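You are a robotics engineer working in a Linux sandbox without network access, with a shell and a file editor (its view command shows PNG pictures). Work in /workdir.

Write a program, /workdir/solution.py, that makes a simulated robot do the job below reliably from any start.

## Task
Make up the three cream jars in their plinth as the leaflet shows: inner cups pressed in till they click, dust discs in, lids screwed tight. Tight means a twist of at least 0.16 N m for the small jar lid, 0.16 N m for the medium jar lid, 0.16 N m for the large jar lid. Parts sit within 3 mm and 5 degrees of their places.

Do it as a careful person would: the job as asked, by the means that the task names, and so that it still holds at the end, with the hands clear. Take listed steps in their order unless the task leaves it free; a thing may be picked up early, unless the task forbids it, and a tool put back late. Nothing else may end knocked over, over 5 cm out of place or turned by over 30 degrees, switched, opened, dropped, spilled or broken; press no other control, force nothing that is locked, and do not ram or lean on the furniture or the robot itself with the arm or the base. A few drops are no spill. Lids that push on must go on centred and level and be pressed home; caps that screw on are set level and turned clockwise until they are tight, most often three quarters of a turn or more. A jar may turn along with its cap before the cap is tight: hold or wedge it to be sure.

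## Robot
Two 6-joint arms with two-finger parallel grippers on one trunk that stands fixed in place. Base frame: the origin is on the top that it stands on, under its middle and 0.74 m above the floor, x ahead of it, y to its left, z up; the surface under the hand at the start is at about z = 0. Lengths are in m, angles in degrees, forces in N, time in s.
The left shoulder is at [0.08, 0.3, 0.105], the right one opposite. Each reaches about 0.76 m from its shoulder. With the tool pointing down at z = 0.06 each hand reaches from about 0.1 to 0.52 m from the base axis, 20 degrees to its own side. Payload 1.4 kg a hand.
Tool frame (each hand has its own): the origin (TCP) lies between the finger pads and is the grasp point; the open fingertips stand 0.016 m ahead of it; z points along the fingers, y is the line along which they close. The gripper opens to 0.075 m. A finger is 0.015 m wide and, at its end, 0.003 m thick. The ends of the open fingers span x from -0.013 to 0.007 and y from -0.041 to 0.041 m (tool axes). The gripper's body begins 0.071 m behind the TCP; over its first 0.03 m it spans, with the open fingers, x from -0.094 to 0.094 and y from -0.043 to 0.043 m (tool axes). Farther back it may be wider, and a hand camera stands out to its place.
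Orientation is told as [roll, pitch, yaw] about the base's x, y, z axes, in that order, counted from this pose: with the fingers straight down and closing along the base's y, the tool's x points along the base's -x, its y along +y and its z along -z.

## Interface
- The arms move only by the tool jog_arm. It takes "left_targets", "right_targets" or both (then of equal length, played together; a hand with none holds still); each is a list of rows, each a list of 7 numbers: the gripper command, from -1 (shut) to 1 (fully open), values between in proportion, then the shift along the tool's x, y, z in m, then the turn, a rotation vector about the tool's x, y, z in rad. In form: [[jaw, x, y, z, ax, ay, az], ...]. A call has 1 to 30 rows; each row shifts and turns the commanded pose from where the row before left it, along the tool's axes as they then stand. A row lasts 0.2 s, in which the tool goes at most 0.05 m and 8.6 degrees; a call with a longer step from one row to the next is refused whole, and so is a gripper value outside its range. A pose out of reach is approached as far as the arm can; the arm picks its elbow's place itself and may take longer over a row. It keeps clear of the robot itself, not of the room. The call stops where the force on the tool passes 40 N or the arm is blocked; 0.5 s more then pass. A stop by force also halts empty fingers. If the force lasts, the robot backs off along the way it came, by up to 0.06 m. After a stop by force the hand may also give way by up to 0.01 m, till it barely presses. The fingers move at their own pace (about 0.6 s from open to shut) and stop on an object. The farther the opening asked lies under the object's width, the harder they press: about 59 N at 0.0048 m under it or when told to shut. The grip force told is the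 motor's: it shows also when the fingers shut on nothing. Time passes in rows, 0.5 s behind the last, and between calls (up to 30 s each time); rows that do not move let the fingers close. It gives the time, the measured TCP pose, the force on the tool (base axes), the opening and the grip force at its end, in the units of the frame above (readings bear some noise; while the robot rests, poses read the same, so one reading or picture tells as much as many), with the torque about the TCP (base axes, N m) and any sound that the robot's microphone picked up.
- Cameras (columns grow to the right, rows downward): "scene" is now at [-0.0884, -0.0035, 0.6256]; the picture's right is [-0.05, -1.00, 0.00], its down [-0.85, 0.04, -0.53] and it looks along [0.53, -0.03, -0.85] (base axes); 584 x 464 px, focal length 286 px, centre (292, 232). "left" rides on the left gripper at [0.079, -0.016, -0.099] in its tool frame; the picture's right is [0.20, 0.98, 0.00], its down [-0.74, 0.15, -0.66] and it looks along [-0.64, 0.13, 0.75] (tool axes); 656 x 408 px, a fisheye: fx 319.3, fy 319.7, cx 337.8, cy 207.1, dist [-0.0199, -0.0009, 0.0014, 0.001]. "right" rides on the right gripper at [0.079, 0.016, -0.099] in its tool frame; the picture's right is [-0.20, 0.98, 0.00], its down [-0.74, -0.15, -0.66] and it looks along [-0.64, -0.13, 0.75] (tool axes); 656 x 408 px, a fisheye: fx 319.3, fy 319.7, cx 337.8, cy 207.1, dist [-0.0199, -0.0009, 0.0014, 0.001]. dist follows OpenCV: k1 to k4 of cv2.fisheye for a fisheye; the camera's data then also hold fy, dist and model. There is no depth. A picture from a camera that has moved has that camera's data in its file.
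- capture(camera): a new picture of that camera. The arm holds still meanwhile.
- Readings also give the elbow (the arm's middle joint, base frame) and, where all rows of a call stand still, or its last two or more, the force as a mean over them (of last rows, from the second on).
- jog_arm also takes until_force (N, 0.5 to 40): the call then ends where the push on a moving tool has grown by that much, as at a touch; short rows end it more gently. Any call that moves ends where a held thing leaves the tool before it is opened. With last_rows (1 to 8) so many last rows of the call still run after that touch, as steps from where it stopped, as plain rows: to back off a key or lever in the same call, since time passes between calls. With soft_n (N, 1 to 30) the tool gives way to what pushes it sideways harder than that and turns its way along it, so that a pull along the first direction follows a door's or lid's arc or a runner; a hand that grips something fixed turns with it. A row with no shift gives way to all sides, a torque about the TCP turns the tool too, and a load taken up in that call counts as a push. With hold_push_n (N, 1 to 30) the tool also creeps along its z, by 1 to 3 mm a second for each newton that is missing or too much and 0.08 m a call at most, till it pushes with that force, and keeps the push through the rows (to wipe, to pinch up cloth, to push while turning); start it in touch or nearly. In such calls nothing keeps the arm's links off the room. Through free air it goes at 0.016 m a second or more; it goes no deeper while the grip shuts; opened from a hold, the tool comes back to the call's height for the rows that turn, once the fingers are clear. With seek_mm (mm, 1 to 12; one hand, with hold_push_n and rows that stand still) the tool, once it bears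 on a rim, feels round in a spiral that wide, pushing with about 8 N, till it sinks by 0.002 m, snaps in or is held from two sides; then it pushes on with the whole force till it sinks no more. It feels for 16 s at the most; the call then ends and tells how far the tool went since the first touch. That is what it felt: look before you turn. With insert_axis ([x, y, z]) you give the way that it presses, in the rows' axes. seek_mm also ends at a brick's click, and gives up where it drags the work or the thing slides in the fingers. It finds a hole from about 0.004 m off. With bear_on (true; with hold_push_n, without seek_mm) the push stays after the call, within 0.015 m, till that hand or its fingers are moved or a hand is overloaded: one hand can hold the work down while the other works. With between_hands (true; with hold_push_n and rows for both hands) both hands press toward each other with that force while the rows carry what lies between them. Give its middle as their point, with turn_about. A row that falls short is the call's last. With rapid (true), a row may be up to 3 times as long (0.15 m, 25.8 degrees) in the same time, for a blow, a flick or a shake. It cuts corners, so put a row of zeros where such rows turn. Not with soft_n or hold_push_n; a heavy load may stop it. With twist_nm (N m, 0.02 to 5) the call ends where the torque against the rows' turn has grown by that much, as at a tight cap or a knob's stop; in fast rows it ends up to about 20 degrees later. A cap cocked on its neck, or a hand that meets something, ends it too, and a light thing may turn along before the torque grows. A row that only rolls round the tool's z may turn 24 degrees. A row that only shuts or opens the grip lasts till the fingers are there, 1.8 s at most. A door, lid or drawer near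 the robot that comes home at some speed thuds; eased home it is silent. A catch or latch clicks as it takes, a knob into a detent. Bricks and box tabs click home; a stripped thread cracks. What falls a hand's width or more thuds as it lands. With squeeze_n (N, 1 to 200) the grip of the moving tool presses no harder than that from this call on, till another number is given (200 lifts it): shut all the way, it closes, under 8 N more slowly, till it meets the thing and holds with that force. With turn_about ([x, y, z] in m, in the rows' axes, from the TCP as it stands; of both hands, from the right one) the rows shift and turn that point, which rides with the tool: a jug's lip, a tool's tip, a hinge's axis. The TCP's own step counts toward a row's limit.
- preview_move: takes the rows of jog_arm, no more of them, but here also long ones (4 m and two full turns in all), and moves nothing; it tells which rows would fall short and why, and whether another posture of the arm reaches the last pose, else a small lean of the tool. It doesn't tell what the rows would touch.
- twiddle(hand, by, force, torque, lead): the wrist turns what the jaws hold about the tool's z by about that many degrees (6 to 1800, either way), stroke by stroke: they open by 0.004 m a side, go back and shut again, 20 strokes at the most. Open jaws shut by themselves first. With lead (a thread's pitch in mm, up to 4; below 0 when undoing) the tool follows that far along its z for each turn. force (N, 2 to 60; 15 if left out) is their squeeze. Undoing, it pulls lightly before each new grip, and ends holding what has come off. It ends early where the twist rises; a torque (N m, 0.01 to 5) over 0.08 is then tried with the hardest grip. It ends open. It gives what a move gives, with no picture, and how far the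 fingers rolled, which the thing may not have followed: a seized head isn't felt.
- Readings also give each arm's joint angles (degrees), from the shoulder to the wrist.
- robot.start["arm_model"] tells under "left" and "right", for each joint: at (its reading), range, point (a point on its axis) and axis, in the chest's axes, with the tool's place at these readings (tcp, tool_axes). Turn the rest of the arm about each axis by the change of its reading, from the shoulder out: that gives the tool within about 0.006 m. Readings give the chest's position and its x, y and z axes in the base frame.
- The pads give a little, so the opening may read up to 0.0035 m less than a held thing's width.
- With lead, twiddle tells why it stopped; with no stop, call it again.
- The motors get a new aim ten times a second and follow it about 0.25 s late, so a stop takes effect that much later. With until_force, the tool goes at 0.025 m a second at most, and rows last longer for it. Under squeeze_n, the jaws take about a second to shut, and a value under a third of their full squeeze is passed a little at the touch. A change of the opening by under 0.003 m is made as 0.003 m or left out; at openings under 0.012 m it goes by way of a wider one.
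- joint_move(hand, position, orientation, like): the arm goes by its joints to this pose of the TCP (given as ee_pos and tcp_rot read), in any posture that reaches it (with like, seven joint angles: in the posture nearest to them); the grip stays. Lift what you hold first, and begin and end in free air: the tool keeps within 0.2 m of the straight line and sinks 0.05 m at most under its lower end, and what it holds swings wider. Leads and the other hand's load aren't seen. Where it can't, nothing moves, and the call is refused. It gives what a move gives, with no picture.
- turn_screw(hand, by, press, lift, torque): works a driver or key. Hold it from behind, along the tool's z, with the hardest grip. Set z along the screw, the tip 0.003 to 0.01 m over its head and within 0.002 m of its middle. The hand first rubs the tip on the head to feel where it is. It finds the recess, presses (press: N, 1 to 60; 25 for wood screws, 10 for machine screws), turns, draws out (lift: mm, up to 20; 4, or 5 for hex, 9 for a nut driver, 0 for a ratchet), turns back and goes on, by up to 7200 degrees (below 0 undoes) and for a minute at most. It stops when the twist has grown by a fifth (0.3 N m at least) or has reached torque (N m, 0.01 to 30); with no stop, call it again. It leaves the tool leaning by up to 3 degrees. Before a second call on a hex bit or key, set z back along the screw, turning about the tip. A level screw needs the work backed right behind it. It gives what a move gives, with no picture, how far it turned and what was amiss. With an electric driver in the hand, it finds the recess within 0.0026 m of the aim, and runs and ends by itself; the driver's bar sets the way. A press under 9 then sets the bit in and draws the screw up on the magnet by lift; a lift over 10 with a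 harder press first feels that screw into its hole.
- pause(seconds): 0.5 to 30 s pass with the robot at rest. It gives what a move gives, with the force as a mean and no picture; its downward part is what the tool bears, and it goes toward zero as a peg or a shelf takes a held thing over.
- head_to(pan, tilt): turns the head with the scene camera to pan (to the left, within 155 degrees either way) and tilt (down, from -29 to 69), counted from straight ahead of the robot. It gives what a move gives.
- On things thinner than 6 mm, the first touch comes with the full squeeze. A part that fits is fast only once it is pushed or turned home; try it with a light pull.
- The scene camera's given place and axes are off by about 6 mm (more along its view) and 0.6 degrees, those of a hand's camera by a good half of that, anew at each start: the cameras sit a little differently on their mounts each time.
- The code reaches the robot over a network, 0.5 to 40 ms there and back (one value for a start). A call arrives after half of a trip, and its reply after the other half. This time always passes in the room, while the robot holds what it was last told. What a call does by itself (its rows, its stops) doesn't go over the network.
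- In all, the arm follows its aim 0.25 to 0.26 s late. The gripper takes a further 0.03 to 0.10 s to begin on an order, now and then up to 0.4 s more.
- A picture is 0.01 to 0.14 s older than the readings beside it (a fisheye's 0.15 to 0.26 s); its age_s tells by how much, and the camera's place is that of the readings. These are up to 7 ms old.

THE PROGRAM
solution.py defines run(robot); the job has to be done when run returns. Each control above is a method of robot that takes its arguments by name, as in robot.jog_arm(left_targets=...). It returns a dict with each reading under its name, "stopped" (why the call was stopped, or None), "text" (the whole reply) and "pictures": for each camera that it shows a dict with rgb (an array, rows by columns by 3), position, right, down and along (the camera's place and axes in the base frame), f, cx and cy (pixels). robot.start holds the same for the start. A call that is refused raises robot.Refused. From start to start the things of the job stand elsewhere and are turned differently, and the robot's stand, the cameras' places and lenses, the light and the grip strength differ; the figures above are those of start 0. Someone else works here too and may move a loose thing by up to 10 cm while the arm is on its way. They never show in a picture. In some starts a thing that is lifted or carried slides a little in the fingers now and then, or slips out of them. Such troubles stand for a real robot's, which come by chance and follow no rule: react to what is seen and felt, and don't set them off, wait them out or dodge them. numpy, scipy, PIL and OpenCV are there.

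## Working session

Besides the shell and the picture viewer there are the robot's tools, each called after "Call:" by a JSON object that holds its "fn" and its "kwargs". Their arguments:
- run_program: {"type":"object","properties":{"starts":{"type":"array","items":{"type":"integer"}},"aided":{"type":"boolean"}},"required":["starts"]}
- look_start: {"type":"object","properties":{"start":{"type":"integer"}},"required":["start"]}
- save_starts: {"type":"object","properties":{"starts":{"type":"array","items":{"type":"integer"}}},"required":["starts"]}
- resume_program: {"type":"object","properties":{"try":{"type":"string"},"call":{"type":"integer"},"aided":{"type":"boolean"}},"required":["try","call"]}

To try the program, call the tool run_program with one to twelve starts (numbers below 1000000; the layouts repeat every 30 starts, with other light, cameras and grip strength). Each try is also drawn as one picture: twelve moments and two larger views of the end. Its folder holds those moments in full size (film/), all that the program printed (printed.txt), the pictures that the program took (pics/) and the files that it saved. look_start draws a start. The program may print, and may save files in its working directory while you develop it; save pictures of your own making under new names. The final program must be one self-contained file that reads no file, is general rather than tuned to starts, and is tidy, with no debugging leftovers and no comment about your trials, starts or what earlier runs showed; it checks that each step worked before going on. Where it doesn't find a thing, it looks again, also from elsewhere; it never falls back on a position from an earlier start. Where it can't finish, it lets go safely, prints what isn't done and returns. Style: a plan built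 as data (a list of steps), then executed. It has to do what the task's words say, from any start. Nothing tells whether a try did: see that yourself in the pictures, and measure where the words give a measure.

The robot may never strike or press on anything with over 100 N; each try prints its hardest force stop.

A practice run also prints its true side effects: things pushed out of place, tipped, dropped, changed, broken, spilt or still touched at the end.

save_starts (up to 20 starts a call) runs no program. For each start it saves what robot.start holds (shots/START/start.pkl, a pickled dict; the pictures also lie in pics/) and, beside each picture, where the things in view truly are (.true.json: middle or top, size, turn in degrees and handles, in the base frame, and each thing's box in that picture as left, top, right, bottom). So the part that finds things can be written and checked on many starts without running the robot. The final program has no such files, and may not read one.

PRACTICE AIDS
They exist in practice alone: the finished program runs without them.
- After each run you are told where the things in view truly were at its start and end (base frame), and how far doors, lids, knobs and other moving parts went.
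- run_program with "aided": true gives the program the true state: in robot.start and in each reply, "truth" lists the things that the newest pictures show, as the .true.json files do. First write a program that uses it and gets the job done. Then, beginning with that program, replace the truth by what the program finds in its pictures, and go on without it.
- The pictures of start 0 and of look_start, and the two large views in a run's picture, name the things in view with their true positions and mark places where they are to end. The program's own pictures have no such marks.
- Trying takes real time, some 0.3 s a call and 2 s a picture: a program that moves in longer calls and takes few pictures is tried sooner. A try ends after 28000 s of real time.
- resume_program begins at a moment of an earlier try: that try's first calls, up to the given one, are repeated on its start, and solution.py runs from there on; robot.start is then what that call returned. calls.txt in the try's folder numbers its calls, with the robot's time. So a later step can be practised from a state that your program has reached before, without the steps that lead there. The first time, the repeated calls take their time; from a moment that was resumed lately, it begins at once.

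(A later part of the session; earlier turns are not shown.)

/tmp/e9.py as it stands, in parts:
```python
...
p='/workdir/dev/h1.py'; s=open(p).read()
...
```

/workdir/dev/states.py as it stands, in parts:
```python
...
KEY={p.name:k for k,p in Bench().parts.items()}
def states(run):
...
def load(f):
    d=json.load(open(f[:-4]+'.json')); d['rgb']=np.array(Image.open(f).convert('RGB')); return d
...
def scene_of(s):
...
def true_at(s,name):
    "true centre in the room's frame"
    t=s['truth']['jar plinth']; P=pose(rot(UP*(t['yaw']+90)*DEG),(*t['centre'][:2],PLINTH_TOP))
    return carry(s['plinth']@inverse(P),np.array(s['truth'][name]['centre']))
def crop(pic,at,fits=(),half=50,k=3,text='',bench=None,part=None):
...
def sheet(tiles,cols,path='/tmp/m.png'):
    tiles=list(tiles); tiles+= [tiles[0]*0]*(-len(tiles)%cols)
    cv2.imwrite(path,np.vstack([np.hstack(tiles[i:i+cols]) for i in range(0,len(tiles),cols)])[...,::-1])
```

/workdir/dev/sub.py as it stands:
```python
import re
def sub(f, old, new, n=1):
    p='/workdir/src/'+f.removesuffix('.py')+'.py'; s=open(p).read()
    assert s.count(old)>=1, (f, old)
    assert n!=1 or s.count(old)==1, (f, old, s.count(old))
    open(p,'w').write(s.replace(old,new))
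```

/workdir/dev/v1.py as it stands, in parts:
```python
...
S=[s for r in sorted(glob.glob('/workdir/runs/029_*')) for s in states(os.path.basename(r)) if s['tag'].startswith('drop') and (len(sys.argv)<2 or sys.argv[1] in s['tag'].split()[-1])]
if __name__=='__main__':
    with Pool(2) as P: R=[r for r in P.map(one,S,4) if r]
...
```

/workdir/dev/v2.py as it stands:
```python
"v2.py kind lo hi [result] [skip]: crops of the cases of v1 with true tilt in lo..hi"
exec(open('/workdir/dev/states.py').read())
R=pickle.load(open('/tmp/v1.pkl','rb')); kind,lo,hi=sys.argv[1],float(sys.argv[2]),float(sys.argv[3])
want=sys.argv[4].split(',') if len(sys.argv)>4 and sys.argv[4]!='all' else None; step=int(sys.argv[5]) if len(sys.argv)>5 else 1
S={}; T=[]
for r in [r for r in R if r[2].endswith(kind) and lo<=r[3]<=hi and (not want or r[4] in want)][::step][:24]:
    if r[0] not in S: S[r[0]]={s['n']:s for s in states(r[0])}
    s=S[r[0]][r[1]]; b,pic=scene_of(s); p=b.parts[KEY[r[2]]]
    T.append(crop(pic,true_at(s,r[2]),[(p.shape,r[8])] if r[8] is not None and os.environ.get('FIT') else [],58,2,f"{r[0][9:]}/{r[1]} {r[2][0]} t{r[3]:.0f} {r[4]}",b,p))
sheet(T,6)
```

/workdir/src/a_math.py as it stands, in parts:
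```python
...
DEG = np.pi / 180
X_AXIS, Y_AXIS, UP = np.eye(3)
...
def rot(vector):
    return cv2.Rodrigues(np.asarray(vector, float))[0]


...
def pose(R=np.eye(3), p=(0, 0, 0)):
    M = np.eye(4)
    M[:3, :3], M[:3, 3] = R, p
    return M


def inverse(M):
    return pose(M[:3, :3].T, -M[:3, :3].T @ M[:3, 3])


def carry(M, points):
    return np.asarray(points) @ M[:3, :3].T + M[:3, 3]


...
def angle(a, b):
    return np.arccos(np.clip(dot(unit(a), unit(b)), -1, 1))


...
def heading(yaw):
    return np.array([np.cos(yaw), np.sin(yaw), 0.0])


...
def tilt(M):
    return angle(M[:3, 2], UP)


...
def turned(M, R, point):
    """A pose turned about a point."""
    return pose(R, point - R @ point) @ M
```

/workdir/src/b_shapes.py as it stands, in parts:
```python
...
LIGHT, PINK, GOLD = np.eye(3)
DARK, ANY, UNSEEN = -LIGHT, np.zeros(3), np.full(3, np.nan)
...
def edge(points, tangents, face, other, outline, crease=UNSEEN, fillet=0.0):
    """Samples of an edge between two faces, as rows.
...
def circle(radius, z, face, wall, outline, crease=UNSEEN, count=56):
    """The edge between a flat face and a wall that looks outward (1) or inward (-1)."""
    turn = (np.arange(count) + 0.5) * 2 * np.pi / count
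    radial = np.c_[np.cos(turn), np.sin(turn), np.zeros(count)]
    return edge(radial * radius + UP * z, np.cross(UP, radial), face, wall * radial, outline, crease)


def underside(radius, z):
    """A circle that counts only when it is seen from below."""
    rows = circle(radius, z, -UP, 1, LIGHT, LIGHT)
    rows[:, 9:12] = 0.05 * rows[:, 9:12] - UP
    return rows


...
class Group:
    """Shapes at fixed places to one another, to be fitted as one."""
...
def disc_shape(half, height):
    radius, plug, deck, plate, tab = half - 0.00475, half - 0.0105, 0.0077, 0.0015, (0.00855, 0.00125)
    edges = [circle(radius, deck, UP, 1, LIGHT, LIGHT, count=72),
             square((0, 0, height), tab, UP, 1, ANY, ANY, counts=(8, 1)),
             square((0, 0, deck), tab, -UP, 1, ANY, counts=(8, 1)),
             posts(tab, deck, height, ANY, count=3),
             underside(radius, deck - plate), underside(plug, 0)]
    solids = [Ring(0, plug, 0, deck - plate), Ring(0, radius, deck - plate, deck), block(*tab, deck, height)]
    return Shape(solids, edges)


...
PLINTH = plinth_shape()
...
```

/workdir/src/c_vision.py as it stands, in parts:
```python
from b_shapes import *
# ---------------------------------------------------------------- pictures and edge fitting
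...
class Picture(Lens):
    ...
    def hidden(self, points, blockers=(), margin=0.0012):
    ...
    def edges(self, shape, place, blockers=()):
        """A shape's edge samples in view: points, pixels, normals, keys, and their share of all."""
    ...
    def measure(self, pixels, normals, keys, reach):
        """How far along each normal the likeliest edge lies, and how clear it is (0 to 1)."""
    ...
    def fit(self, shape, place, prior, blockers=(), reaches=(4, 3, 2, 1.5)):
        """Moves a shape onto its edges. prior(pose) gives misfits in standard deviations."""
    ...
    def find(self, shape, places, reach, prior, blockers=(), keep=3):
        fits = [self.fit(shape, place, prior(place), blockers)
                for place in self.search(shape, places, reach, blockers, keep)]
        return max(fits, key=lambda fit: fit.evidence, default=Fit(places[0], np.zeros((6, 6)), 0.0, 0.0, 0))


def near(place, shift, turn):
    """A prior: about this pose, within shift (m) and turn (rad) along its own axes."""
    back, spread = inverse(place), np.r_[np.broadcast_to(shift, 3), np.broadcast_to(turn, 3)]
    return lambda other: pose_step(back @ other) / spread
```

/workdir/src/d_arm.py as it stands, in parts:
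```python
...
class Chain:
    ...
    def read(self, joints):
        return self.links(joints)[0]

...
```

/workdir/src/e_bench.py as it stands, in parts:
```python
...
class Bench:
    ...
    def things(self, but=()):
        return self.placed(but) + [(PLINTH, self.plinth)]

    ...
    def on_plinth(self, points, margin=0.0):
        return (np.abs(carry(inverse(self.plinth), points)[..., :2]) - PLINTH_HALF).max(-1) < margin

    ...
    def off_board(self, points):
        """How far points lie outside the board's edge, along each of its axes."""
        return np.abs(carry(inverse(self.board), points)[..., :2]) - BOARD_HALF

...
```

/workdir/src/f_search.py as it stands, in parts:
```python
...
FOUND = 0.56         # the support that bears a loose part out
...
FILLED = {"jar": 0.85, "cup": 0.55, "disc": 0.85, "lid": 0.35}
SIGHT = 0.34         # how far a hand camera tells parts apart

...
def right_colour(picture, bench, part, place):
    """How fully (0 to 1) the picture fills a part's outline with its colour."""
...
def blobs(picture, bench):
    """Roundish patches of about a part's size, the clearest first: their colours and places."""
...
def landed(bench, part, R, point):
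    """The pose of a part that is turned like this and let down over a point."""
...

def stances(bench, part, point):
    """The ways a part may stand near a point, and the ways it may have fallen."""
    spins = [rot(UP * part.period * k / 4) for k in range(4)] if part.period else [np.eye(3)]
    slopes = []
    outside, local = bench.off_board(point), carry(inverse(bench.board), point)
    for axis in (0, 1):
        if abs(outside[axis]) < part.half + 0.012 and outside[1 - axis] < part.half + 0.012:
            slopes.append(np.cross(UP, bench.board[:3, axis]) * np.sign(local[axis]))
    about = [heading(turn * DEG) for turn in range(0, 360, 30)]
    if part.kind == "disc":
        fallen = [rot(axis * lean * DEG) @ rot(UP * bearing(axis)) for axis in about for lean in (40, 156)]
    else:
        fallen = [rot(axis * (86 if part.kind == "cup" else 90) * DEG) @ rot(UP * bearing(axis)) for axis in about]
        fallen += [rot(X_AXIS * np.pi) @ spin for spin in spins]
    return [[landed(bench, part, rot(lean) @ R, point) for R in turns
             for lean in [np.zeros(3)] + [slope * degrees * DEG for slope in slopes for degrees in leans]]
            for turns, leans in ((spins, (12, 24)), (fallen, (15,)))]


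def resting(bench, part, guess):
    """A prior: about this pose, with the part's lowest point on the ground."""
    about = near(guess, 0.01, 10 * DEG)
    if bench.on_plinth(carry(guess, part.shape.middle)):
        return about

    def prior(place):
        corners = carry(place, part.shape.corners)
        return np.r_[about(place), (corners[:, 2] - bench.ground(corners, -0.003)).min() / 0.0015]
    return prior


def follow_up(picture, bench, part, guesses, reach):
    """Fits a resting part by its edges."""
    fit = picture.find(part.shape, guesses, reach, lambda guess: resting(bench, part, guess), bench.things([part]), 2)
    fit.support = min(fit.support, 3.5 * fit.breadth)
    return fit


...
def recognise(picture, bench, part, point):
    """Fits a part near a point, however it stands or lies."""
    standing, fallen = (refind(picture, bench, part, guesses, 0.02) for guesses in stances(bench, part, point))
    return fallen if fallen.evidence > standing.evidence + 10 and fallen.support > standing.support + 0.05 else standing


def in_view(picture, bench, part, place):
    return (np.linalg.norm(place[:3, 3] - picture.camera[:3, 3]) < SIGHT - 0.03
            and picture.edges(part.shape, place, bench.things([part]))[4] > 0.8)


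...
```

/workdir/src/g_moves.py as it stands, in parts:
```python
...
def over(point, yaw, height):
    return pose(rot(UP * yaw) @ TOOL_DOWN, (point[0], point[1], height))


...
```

View /tmp/m.png

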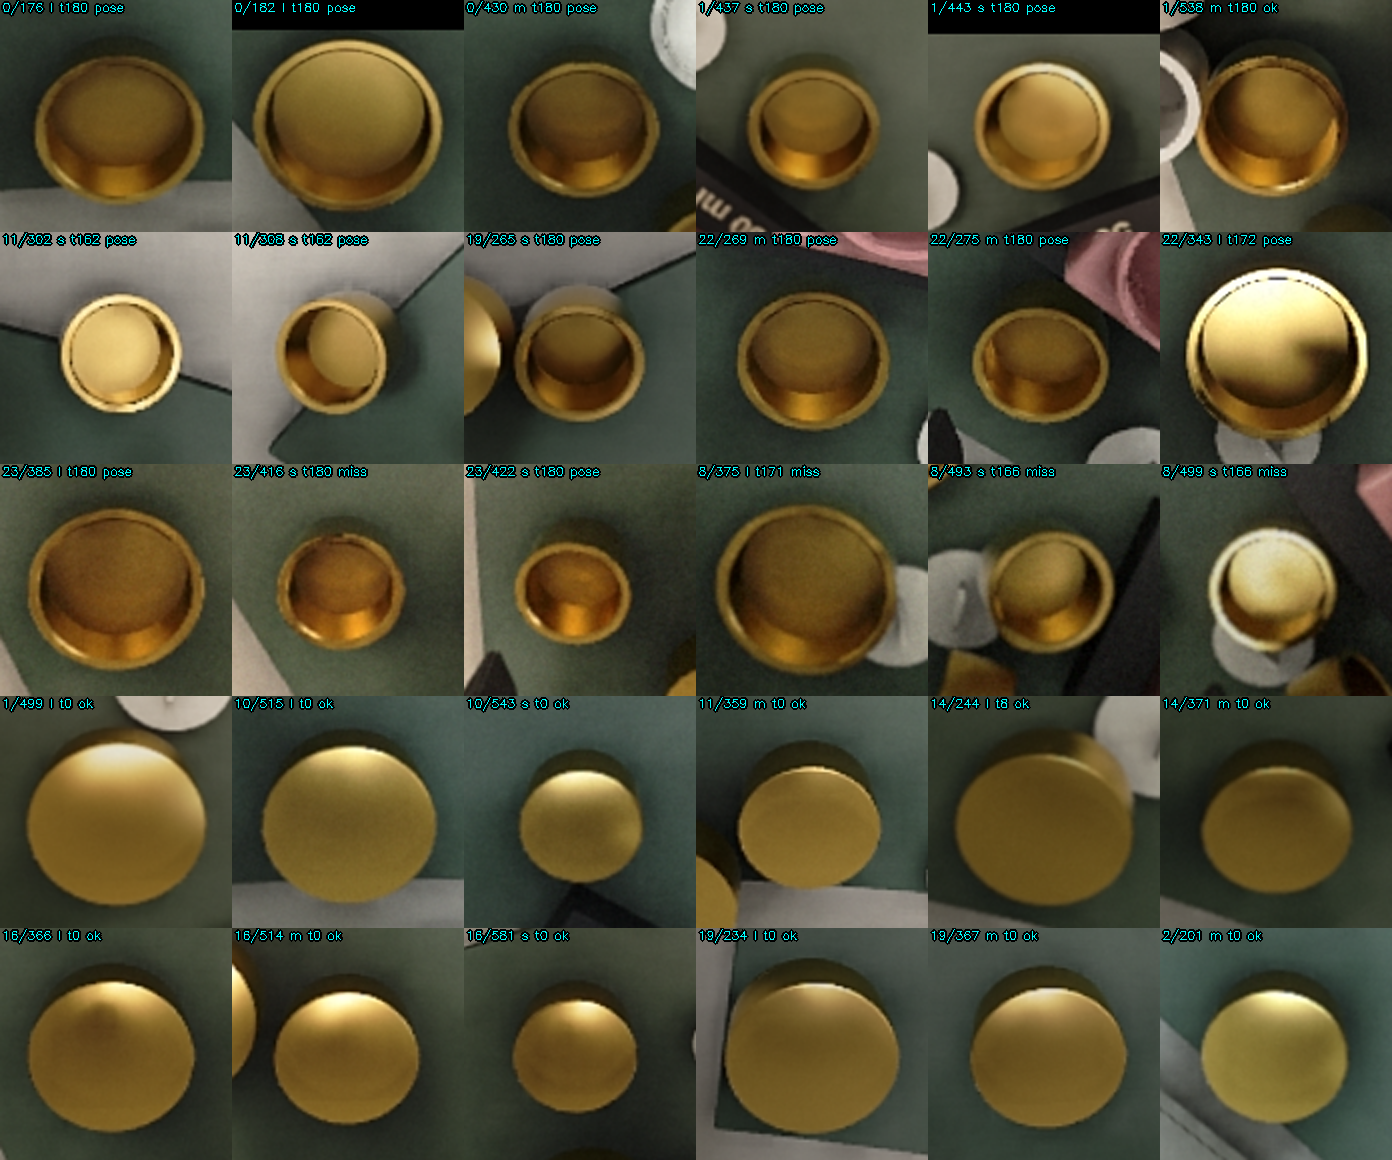

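```bash
cd /workdir && python3 dev/v2.py disc 20 180 all 2 && cp /tmp/m.png /tmp/m1.png && python3 dev/v2.py disc 0 10 all 10 && python3 -c "
import cv2,numpy as np
cv2.imwrite('/tmp/m2.png',np.vstack([cv2.imread('/tmp/m1.png'),cv2.imread('/tmp/m.png')[:232]]))"; python3 dev/v2.py cup 20 180 miss,false
```

```text
(no output)
```

View /tmp/m2.png

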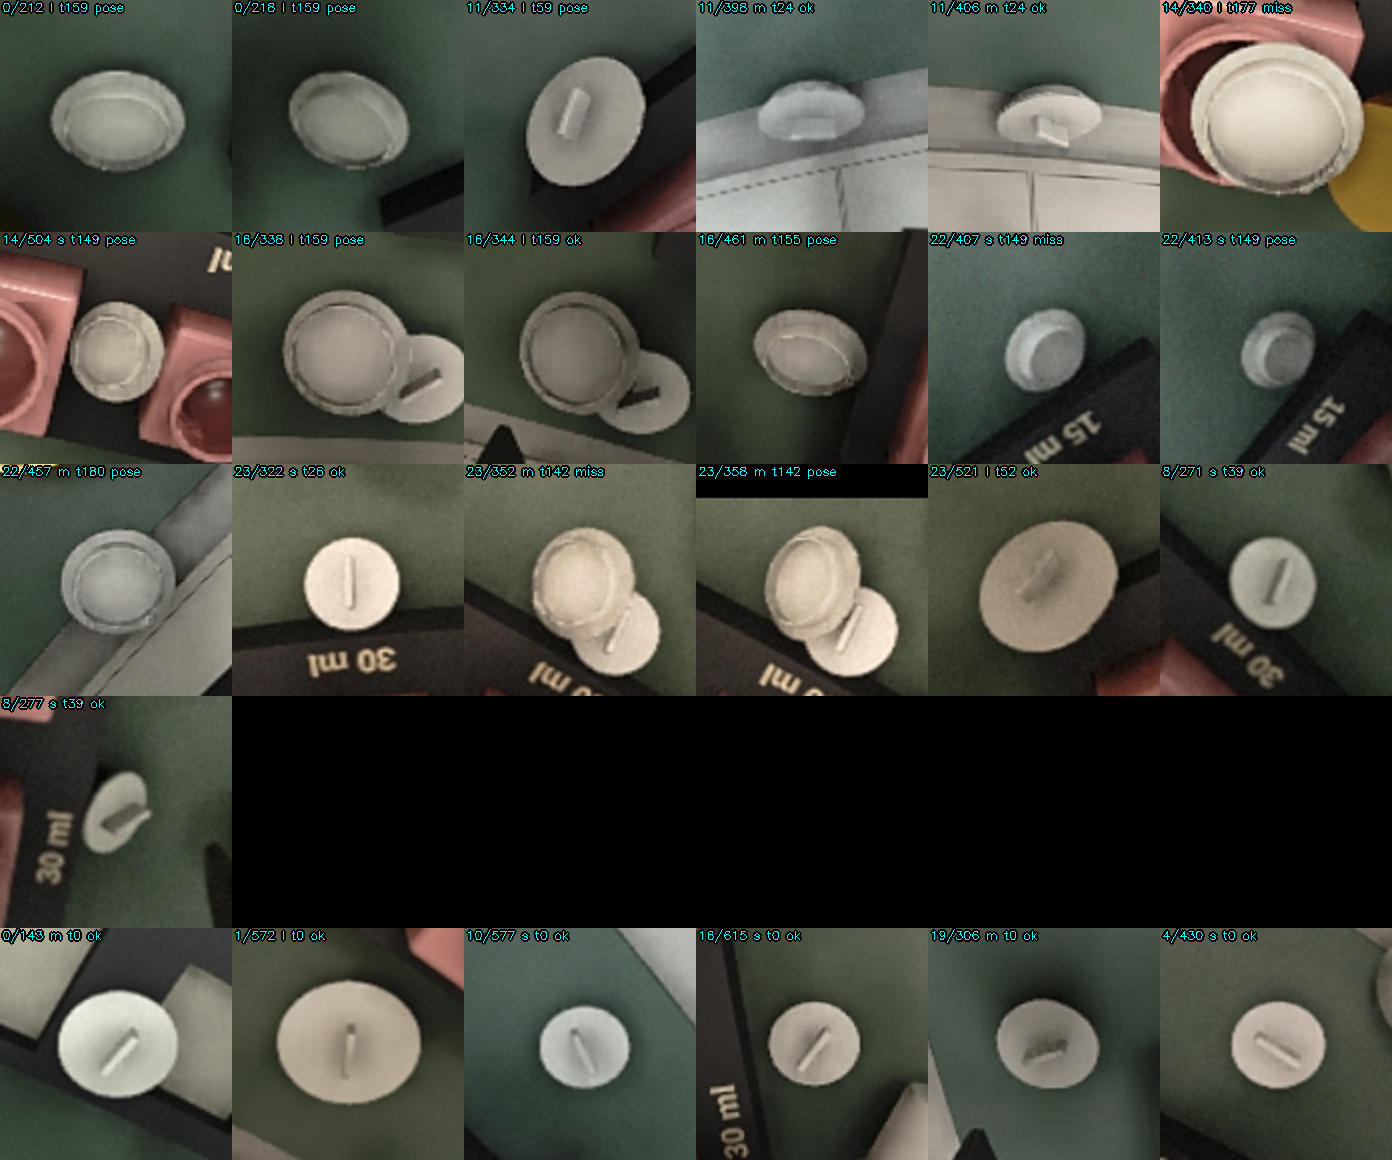

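View /tmp/m.png

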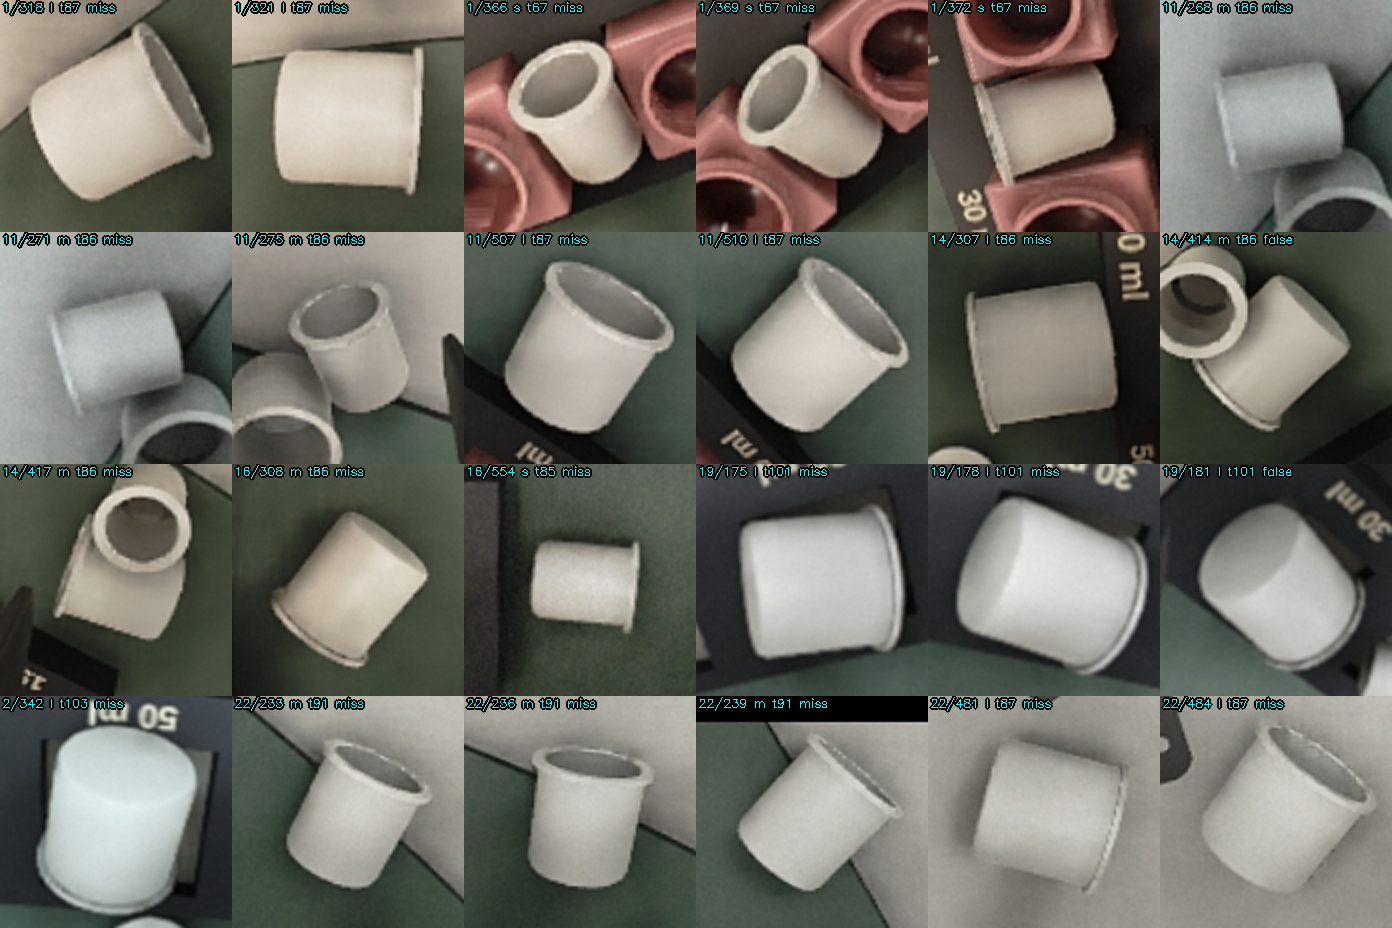

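```bash
cd /workdir && cat > dev/v3.py <<'E'
"oracle poses for the cases of v1 -> /workdir/dev/oracle.pkl"
exec(open('/workdir/dev/states.py').read())
from multiprocessing import Pool
R=pickle.load(open('/tmp/v1.pkl','rb'))
S={(s['run'],s['n']):s for r in sorted({r[0] for r in R}) for s in states(r)}
def one(r):
    s=S[r[0],r[1]]; b,pic=scene_of(s); p=b.parts[KEY[r[2]]]; at=true_at(s,r[2]); t=r[3]*DEG
    az=[0] if t<2*DEG or t>178*DEG else range(0,360,10)
    sp=[k*p.period/6 for k in range(6)] if p.period else [0]
    G=[pose(rot(heading(a*DEG)*t)@rot(UP*k),at)@pose(p=-p.shape.middle) for a in az for k in sp]
    f=pic.find(p.shape,G,0.004,lambda g:near(g,0.003,4*DEG),b.things([p]),6)
    bl=[(np.linalg.norm(pt[:2]-at[:2])) for c,pt in blobs(pic,b) if c==p.colour]
    rank=int(np.argmin(bl)) if bl else -1
    rec=recognise(pic,b,p,np.r_[at[:2],0.025])
    return (r[0],r[1]),(f.pose,f.support,f.count,f.breadth,right_colour(pic,b,p,f.pose),min(bl,default=1),rank,np.linalg.norm(carry(rec.pose,p.shape.middle)-at),tilt(rec.pose)/DEG,rec.support)
if __name__=='__main__':
    with Pool(2) as P: O=dict(P.map(one,R,4))
    pickle.dump(O,open('/workdir/dev/oracle.pkl','wb'))
    for r in R:
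        o=O[r[0],r[1]]
        if r[4]!='ok' and not (r[2].endswith('lid') and r[3]>150 and r[4]=='pose'): print(f"{r[0][9:]}/{r[1]} {r[2][0]}{r[2].split()[-1]} t{r[3]:.0f} {r[4]} or s{o[1]:.2f}/{o[2]} b{o[3]:.2f} c{o[4]:.2f} blob {o[5]*1e3:.0f}#{o[6]} rec {o[7]*1e3:.0f} t{o[8]:.0f} s{o[9]:.2f}")
E
time python3 dev/v3.py
```

```text
0/212 ldisc t159 pose or s0.57/88 b0.24 c1.00 blob 5#1 rec 3 t18 s0.70
0/215 ldisc t159 pose or s0.55/82 b0.26 c1.00 blob 4#2 rec 4 t20 s0.76
0/218 ldisc t159 pose or s0.63/94 b0.26 c1.00 blob 4#1 rec 3 t18 s0.69
0/268 lcup t87 pose or s0.62/41 b0.23 c1.00 blob 9#4 rec 6 t93 s0.63
1/318 lcup t87 miss or s0.68/75 b0.34 c1.00 blob 8#0 rec 1 t165 s0.16
1/321 lcup t87 miss or s0.62/71 b0.23 c1.00 blob 4#2 rec 6 t174 s0.26
1/366 scup t67 miss or s0.75/100 b0.35 c1.00 blob 9#3 rec 22 t31 s0.40
1/369 scup t67 miss or s0.79/102 b0.33 c1.00 blob 21#2 rec 11 t167 s0.42
1/372 scup t67 miss or s0.57/66 b0.26 c1.00 blob 11#2 rec 7 t78 s0.22
11/268 mcup t86 miss or s0.80/70 b0.34 c1.00 blob 8#2 rec 13 t25 s0.12
11/271 mcup t86 miss or s0.64/60 b0.29 c1.00 blob 4#3 rec 4 t91 s0.30
11/275 mcup t86 miss or s0.79/116 b0.37 c1.00 blob 9#5 rec 6 t94 s0.49
11/334 ldisc t59 pose or s0.90/93 b0.34 c1.00 blob 5#2 rec 4 t33 s0.71
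11/437 sdisc t0 pose or s0.92/86 b0.41 c1.00 blob 7#0 rec 1 t1 s0.92
11/472 llid t29 miss or s0.86/74 b0.33 c1.00 blob 7#1 rec 1 t24 s0.42
11/475 llid t29 miss or s0.83/72 b0.30 c1.00 blob 4#1 rec 7 t83 s0.29
11/507 lcup t87 miss or s0.74/105 b0.34 c1.00 blob 14#2 rec 6 t95 s0.74
11/510 lcup t87 miss or s0.71/98 b0.34 c1.00 blob 13#2 rec 6 t97 s0.62
14/274 slid t40 miss or s0.77/73 b0.29 c1.00 blob 23#1 rec 13 t85 s0.22
14/277 slid t40 miss or s0.82/78 b0.28 c1.00 blob 23#0 rec 5 t7 s0.19
14/280 slid t40 miss or s0.78/72 b0.30 c1.00 blob 24#0 rec 12 t9 s0.19
14/307 lcup t86 miss or s0.73/53 b0.35 c1.00 blob 5#2 rec 6 t86 s0.51
14/337 ldisc t177 pose or s0.47/54 b0.22 c1.00 blob 24#1 rec 2 t4 s0.77
14/340 ldisc t177 miss or s0.50/51 b0.22 c1.00 blob 26#2 rec 3 t3 s0.73
14/414 mcup t86 false or s0.85/46 b0.32 c1.00 blob 5#5 rec 5 t81 s0.53
14/417 mcup t86 miss or s0.69/71 b0.26 c1.00 blob 14#5 rec 5 t95 s0.77
14/473 scup t0 pose or s0.94/129 b0.44 c1.00 blob 4#3 rec 2 t1 s0.94
14/501 sdisc t149 pose or s0.56/72 b0.25 c1.00 blob 5#3 rec 1 t28 s0.57
14/504 sdisc t149 pose or s0.71/65 b0.27 c1.00 blob 6#2 rec 1 t33 s0.65
14/507 sdisc t149 pose or s0.58/78 b0.27 c1.00 blob 15#3 rec 2 t33 s0.63
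16/308 mcup t86 miss or s0.82/48 b0.39 c1.00 blob 8#0 rec 4 t80 s0.48
16/338 ldisc t159 pose or s0.66/79 b0.26 c1.00 blob 8#0 rec 5 t18 s0.70
16/341 ldisc t159 miss or s0.61/86 b0.27 c1.00 blob 2#0 rec 4 t20 s0.74
16/461 mdisc t155 pose or s0.61/87 b0.23 c1.00 blob 4#0 rec 3 t20 s0.61
16/464 mdisc t155 pose or s0.61/71 b0.28 c1.00 blob 3#0 rec 2 t155 s0.61
16/492 lcup t13 miss or s0.90/92 b0.38 c1.00 blob 8#2 rec 2 t12 s0.90
16/554 scup t85 miss or s0.60/38 b0.27 c1.00 blob 1#1 rec 5 t89 s0.52
19/145 scup t85 pose or s0.67/61 b0.29 c1.00 blob 8#1 rec 12 t85 s0.55
19/175 lcup t101 miss or s0.62/37 b0.30 c1.00 blob 14#3 rec 8 t92 s0.38
19/178 lcup t101 miss or s0.75/49 b0.33 c1.00 blob 20#2 rec 9 t89 s0.28
19/181 lcup t101 false or s0.84/65 b0.40 c1.00 blob 31#72 rec 1 t97 s0.77
19/424 ljar t48 miss or s0.83/98 b0.33 c1.00 blob 20#1 rec 5 t84 s0.20
19/427 ljar t48 miss or s0.81/83 b0.33 c1.00 blob 16#0 rec 10 t7 s0.15
19/430 ljar t48 miss or s0.82/88 b0.35 c1.00 blob 22#1 rec 8 t93 s0.16
2/342 lcup t103 miss or s0.72/56 b0.30 c1.00 blob 8#4 rec 1 t15 s0.31
2/437 llid t17 miss or s0.89/80 b0.39 c1.00 blob 6#1 rec 7 t6 s0.45
22/233 mcup t91 miss or s0.72/100 b0.36 c1.00 blob 2#2 rec 9 t159 s0.23
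22/236 mcup t91 miss or s0.71/98 b0.35 c1.00 blob 2#2 rec 7 t93 s0.36
22/239 mcup t91 miss or s0.64/98 b0.31 c1.00 blob 8#1 rec 2 t94 s0.48
22/377 slid t90 pose or s0.88/83 b0.31 c1.00 blob 6#0 rec 5 t90 s0.88
22/407 sdisc t149 miss or s0.56/83 b0.26 c1.00 blob 3#1 rec 1 t151 s0.55
22/410 sdisc t149 pose or s0.55/74 b0.22 c1.00 blob 1#1 rec 1 t153 s0.55
22/413 sdisc t149 pose or s0.58/85 b0.28 c1.00 blob 4#1 rec 3 t28 s0.67
22/450 mdisc t180 pose or s0.61/86 b0.29 c1.00 blob 9#0 rec 5 t3 s0.62
22/457 mdisc t180 pose or s0.68/91 b0.30 c1.00 blob 11#0 rec 5 t3 s0.71
22/481 lcup t87 miss or s0.83/50 b0.39 c1.00 blob 3#0 rec 6 t82 s0.42
22/484 lcup t87 miss or s0.69/96 b0.33 c1.00 blob 5#0 rec 5 t7 s0.19
23/352 mdisc t142 miss or s0.48/70 b0.22 c1.00 blob 4#2 rec 2 t149 s0.49
23/355 mdisc t142 pose or s0.58/78 b0.25 c1.00 blob 4#1 rec 1 t5 s0.65
23/358 mdisc t142 pose or s0.53/81 b0.23 c1.00 blob 4#1 rec 2 t35 s0.59
23/416 slid t180 miss or s0.56/96 b0.25 c1.00 blob 3#0 rec 5 t4 s0.58
23/449 lcup t87 pose or s0.75/50 b0.37 c1.00 blob 2#1 rec 7 t95 s0.75
23/550 mcup t43 miss or s0.80/116 b0.38 c1.00 blob 18#2 rec 8 t5 s0.09
23/553 mcup t43 miss or s0.76/108 b0.37 c1.00 blob 5#0 rec 1 t78 s0.39
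23/556 mcup t43 miss or s0.75/102 b0.35 c1.00 blob 14#2 rec 6 t85 s0.36
4/357 lcup t36 pose or s0.90/108 b0.44 c1.00 blob 4#2 rec 3 t25 s0.92
4/601 scup t85 miss or s0.85/55 b0.40 c1.00 blob 5#0 rec 1 t91 s0.58
8/274 sdisc t39 pose or s0.93/90 b0.37 c1.00 blob 1#1 rec 2 t13 s0.85
8/311 scup t86 miss or s0.60/40 b0.28 c1.00 blob 2#0 rec 7 t98 s0.52
8/372 llid t171 miss or s0.57/95 b0.25 c1.00 blob 3#0 rec 5 t2 s0.51
8/375 llid t171 miss or s0.59/88 b0.29 c1.00 blob 4#0 rec 2 t9 s0.52
8/458 lcup t43 miss or s0.68/83 b0.30 c1.00 blob 6#3 rec 8 t80 s0.21
8/461 lcup t43 miss or s0.59/71 b0.24 c1.00 blob 2#3 rec 8 t92 s0.38
8/466 lcup t43 miss or s0.81/110 b0.36 c1.00 blob 13#13 rec 10 t4 s0.16
8/493 slid t166 miss or s0.59/93 b0.28 c1.00 blob 4#0 rec 2 t12 s0.54
8/496 slid t166 miss or s0.68/109 b0.31 c1.00 blob 3#0 rec 5 t8 s0.55
8/499 slid t166 miss or s0.60/96 b0.29 c1.00 blob 3#1 rec 5 t165 s0.56
8/555 mcup t2 miss or s0.83/117 b0.39 c1.00 blob 11#7 rec 18 t177 s0.80
8/558 mcup t2 miss or s0.81/114 b0.40 c1.00 blob 9#11 rec 18 t178 s0.78
real	2m34.443s
user	4m50.535s
sys	0m7.270s
```

```bash
cd /workdir && cat > dev/v4.py <<'E'
"v4.py run/n ...: oracle overlays"
exec(open('/workdir/dev/states.py').read())
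O=pickle.load(open('/workdir/dev/oracle.pkl','rb')); T=[];U=[]
for a in sys.argv[1:]:
    r,n=a.split('/'); r='029_start'+r; s={s['n']:s for s in states(r)}[int(n)]; b,pic=scene_of(s); p=b.parts[KEY[s['tag'][5:]]]
    g=O[r,int(n)][0]; f=pic.fit(p.shape,g,near(g,0.003,4*DEG),b.things([p])); at=carry(f.pose,p.shape.middle)
    T.append(crop(pic,at,[],46,4,a)); U.append(crop(pic,at,[(p.shape,f.pose)],46,4,'s%.2f/%d'%(f.support,f.count),b,p))
sheet([x for i in range(0,len(T),4) for x in T[i:i+4]+U[i:i+4]],4)
E
python3 dev/v4.py 0/176 23/416 8/493 1/443 0/212 14/340 16/338 22/407
```

```text
(no output)
```

View /tmp/m.png

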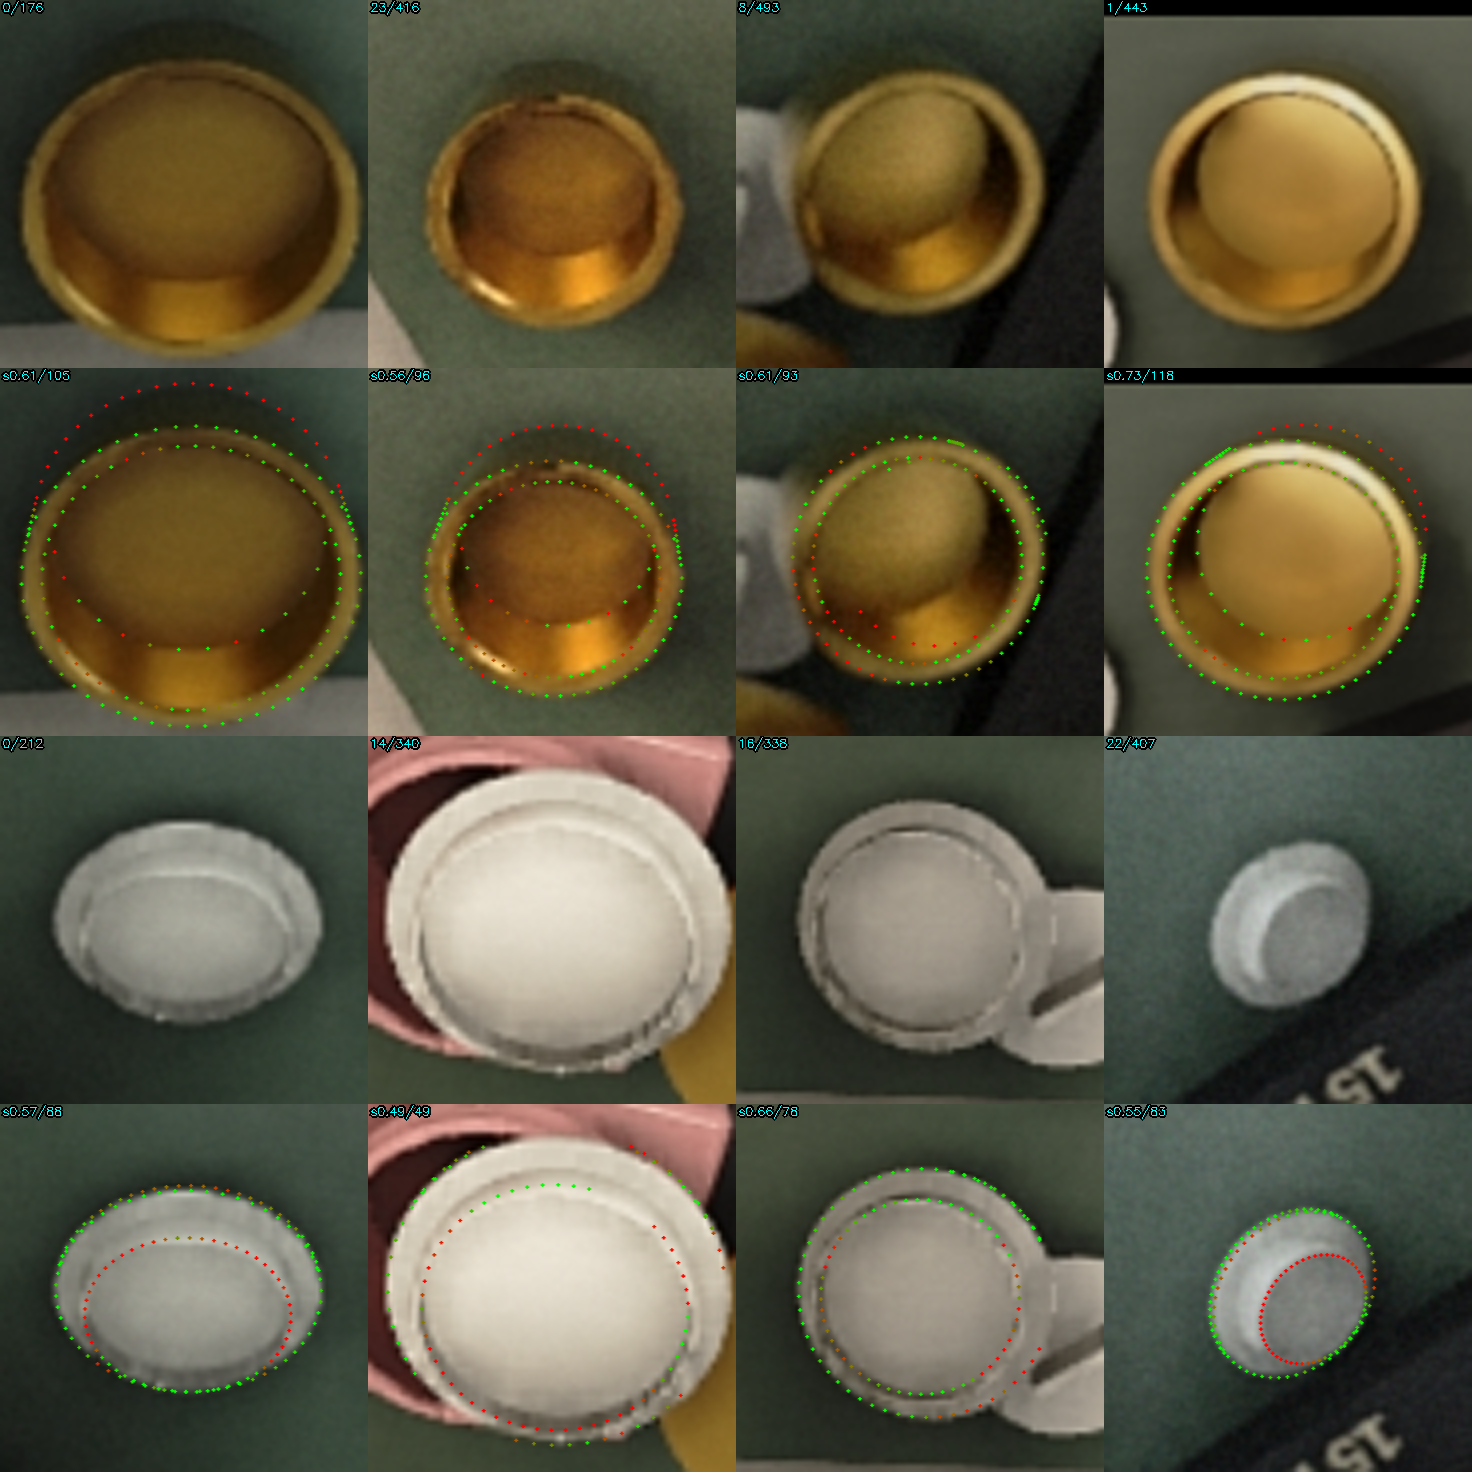

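```bash
cd /workdir && cp -r src bak/src_07 && python3 - <<'E'
exec(open('/workdir/dev/sub.py').read())
sub('b_shapes','''def underside(radius, z):
    """A circle that counts only when it is seen from below."""
    rows = circle(radius, z, -UP, 1, LIGHT, LIGHT)
''','''def underside(radius, z, key):
    """A circle that counts only when it is seen from below."""
    rows = circle(radius, z, -UP, 1, key, key)
''')
sub('b_shapes','underside(radius, deck - plate), underside(plug, 0)]','underside(radius, deck - plate, LIGHT), underside(plug, 0, ANY)]')
s=open('/workdir/src/f_search.py').read()
a=s.index('def stances(');b=s.index('def resting(')
s=s[:a]+'''def spins(part, count=4):
    return [rot(UP * part.period * k / count) for k in range(count)] if part.period else [np.eye(3)]


def standing_turns(bench, part, point):
    """The ways a part may stand near a point, also on the board's edge."""
    leans = [np.zeros(3)]
    outside, local = bench.off_board(point), carry(inverse(bench.board), point)
    for axis in (0, 1):
        if abs(outside[axis]) < part.half + 0.012 and outside[1 - axis] < part.half + 0.012:
            leans += [np.cross(UP, bench.board[:3, axis]) * np.sign(local[axis]) * lean * DEG for lean in (12, 24)]
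    return [rot(lean) @ spin for lean in leans for spin in spins(part)]


def fallen_turns(part, leans, step):
    """Ways a part may have fallen: by these leans, to every side in about such steps, or right over."""
    sides = [(lean * DEG, side) for lean in leans
             for side in np.linspace(0, 2 * np.pi, round(360 / step * np.sin(lean * DEG)), endpoint=False)]
    return ([rot(UP * side) @ rot(X_AXIS * lean) for lean, side in sides]
            + [rot(X_AXIS * np.pi) @ spin for spin in spins(part)])


def first_rest(picture, bench, part, point):
    """Where the line of sight through a point first comes as low as a part may rest."""
    eye = picture.camera[:3, 3]
    for height in np.arange(0.09, point[2], -0.004):
        spot = eye + (point - eye) * (height - eye[2]) / (point[2] - eye[2])
        if bench.on_plinth(spot) and carry(landed(bench, part, np.eye(3), spot), part.shape.middle)[2] > height:
            return spot
    return point


'''+s[b:]
a=s.index('def follow_up(');b=s.index('def in_view(')
s=s[:a]+'''def shows_through(picture, bench, part, place):
    """Whether the picture shows edges of the plinth and its contents that a part at this place would hide."""
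    fixed = [(other.shape, other.pose) for other in bench.parts.values() if other.home and other is not part]
    points, pixels, normals, keys, _ = picture.edges(Group([(PLINTH, bench.plinth), *fixed]), np.eye(4))
    behind = picture.hidden(points, [(part.shape, place)], -0.0004)
    if behind.sum() < 15:
        return False
    offsets, clear = picture.measure(pixels[behind], normals[behind], keys[behind], 1.5)
    return np.mean(clear * np.exp(-0.5 * offsets ** 2)) > 0.45


def follow_up(picture, bench, part, guesses, reach, keep=2):
    """Fits a resting part by its edges."""
    fit = picture.find(part.shape, guesses, reach, lambda guess: resting(bench, part, guess),
                       bench.things([part]), keep)
    fit.support = min(fit.support, 3.5 * fit.breadth)
    return fit


def refind(picture, bench, part, guesses, reach, keep=2):
    """The same, with its support cut down where the picture puts it in doubt."""
    fit = follow_up(picture, bench, part, guesses, reach, keep)
    fit.support *= min(right_colour(picture, bench, part, fit.pose), fit.count / 40)
    if bench.on_plinth(fit.pose[:3, 3], 0.02) and shows_through(picture, bench, part, fit.pose):
        fit.support = 0.0
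    return fit


def recognise(picture, bench, part, point):
    """Fits a part near a point, as it usually stands or lies."""
    fallen = fallen_turns(part, (40, 156) if part.kind == "disc" else (88,), 30)
    standing, fallen = (refind(picture, bench, part, [landed(bench, part, R, point) for R in turns], 0.02)
                        for turns in (standing_turns(bench, part, point), fallen))
    return fallen if fallen.evidence > standing.evidence + 8 else standing


def scrutinise(picture, bench, part, point):
    """Fits a part near a point, however it lies."""
    point = first_rest(picture, bench, part, point)
    fits = [recognise(picture, bench, part, point)]
    if fits[0].support > CERTAIN:
        return fits[0]
    nudges = [np.eye(3)] + [rot(heading(side * DEG) * 12 * DEG) for side in range(0, 360, 60)]
    for leans in ((20, 42, 64), (86, 106), (132, 156)):
        guesses = [landed(bench, part, R, point) for R in fallen_turns(part, leans, 20)]
        rough = follow_up(picture, bench, part, guesses, 0.02, 4).pose
        guesses = [rough @ turned(np.eye(4), nudge @ spin, part.shape.middle) for nudge in nudges for spin in spins(part)]
        fits.append(refind(picture, bench, part, guesses, 0.006, 3))
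    return max(fits, key=lambda fit: fit.evidence + 8 * (fit is fits[0]))


'''+s[b:]
s=s.replace('''SIGHT = 0.34 ''','''CERTAIN = 0.82       # and the support that needs no second opinion
SIGHT = 0.34 ''')
open('/workdir/src/f_search.py','w').write(s)
E
cat > dev/v5.py <<'E'
"v5.py [kind]: scrutinise at the blob nearest to the truth"
exec(open('/workdir/dev/states.py').read())
from multiprocessing import Pool
import collections
O=pickle.load(open('/workdir/dev/oracle.pkl','rb'))
S={(s['run'],s['n']):s for r in sorted({r[0] for r in O}) for s in states(r)}
def one(k):
    s=S[k]; name=s['tag'][5:]; b,pic=scene_of(s); p=b.parts[KEY[name]]; at=true_at(s,name); tt=s['truth'][name]['tilt']
    bl=[pt for c,pt in blobs(pic,b) if c==p.colour]; px=pic.pixels(at)
    pt=min(bl,key=lambda q:np.linalg.norm(pic.pixels(q)-px))
    t0=time.time(); f=scrutinise(pic,b,p,pt); dt=time.time()-t0
    err=np.linalg.norm(carry(f.pose,p.shape.middle)-at); tl=tilt(f.pose)/DEG
    return k,name,tt,err*1e3,tl,angle(f.pose[:3,2],O[k][0][:3,2])/DEG,f.support,f.count,dt
if __name__=='__main__':
    K=[k for k in O if len(sys.argv)<2 or S[k]['tag'].endswith(sys.argv[1])]
    with Pool(2) as P: R=P.map(one,K,4)
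    bad=0
    for k,name,tt,err,tl,da,su,c,dt in R:
        if err>5 or abs(tl-tt)>12 or su<FOUND: bad+=1; print(f"{k[0][9:]}/{k[1]} {name[0]}{name.split()[-1]} t{tt:.0f}: err {err:.0f} t{tl:.0f} da{da:.0f} s{su:.2f}/{c} (or {O[k][1]:.2f}/{O[k][2]})")
    print(bad,'of',len(R),'time %.2f'%np.mean([r[-1] for r in R]))
E
time python3 dev/v5.py
```

```text
0/268 lcup t87: err 6 t93 da1 s0.61/40 (or 0.62/41)
1/321 lcup t87: err 8 t82 da0 s0.64/67 (or 0.62/71)
1/372 scup t67: err 14 t68 da0 s0.58/68 (or 0.57/66)
11/268 mcup t86: err 6 t95 da180 s0.65/40 (or 0.80/70)
11/302 slid t162: err 5 t16 da173 s0.94/73 (or 0.81/124)
14/307 lcup t86: err 8 t97 da178 s0.62/41 (or 0.73/53)
14/414 mcup t86: err 6 t81 da4 s0.55/34 (or 0.85/46)
14/417 mcup t86: err 6 t86 da0 s0.65/69 (or 0.69/71)
14/473 scup t0: err 6 t10 da11 s0.82/95 (or 0.94/129)
16/458 mdisc t155: err 13 t72 da92 s0.56/45 (or 0.67/72)
16/554 scup t85: err 7 t97 da4 s0.58/38 (or 0.60/38)
19/145 scup t85: err 13 t86 da178 s0.61/42 (or 0.67/61)
19/175 lcup t101: err 4 t53 da92 s0.54/60 (or 0.62/37)
19/206 mcup t86: err 7 t96 da2 s0.61/40 (or 0.60/41)
2/98 sjar t89: err 111 t178 da89 s0.35/26 (or 0.78/74)
2/345 lcup t103: err 2 t97 da1 s0.53/36 (or 0.59/36)
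22/377 slid t90: err 5 t90 da0 s0.88/82 (or 0.88/83)
23/388 llid t180: err 3 t2 da179 s0.68/61 (or 0.54/94)
23/416 slid t180: err 4 t178 da1 s0.55/95 (or 0.56/96)
23/449 lcup t87: err 7 t95 da0 s0.75/49 (or 0.75/50)
23/484 scup t85: err 5 t77 da166 s0.54/34 (or 0.58/59)
4/357 lcup t36: err 4 t22 da17 s0.89/107 (or 0.90/108)
8/274 sdisc t39: err 2 t14 da26 s0.85/64 (or 0.93/90)
8/311 scup t86: err 8 t99 da174 s0.53/36 (or 0.60/40)
8/375 llid t171: err 2 t173 da4 s0.52/88 (or 0.59/88)
8/555 mcup t2: err 19 t58 da59 s0.71/97 (or 0.83/117)
26 of 320 time 0.42
real	2m59.085s
user	5m37.617s
sys	0m8.852s
```

```bash
cd /workdir && sed -i 's/near(g,0.003,4\*DEG),b.things(\[p\])); at=/near(g,float(os.environ.get("P",0.003)),4*DEG),b.things([p])); at=/' dev/v4.py && P=0.001 python3 dev/v4.py 0/268 1/321 14/307 16/554 19/206 8/311 23/449 11/507
```

```text
(no output)
```

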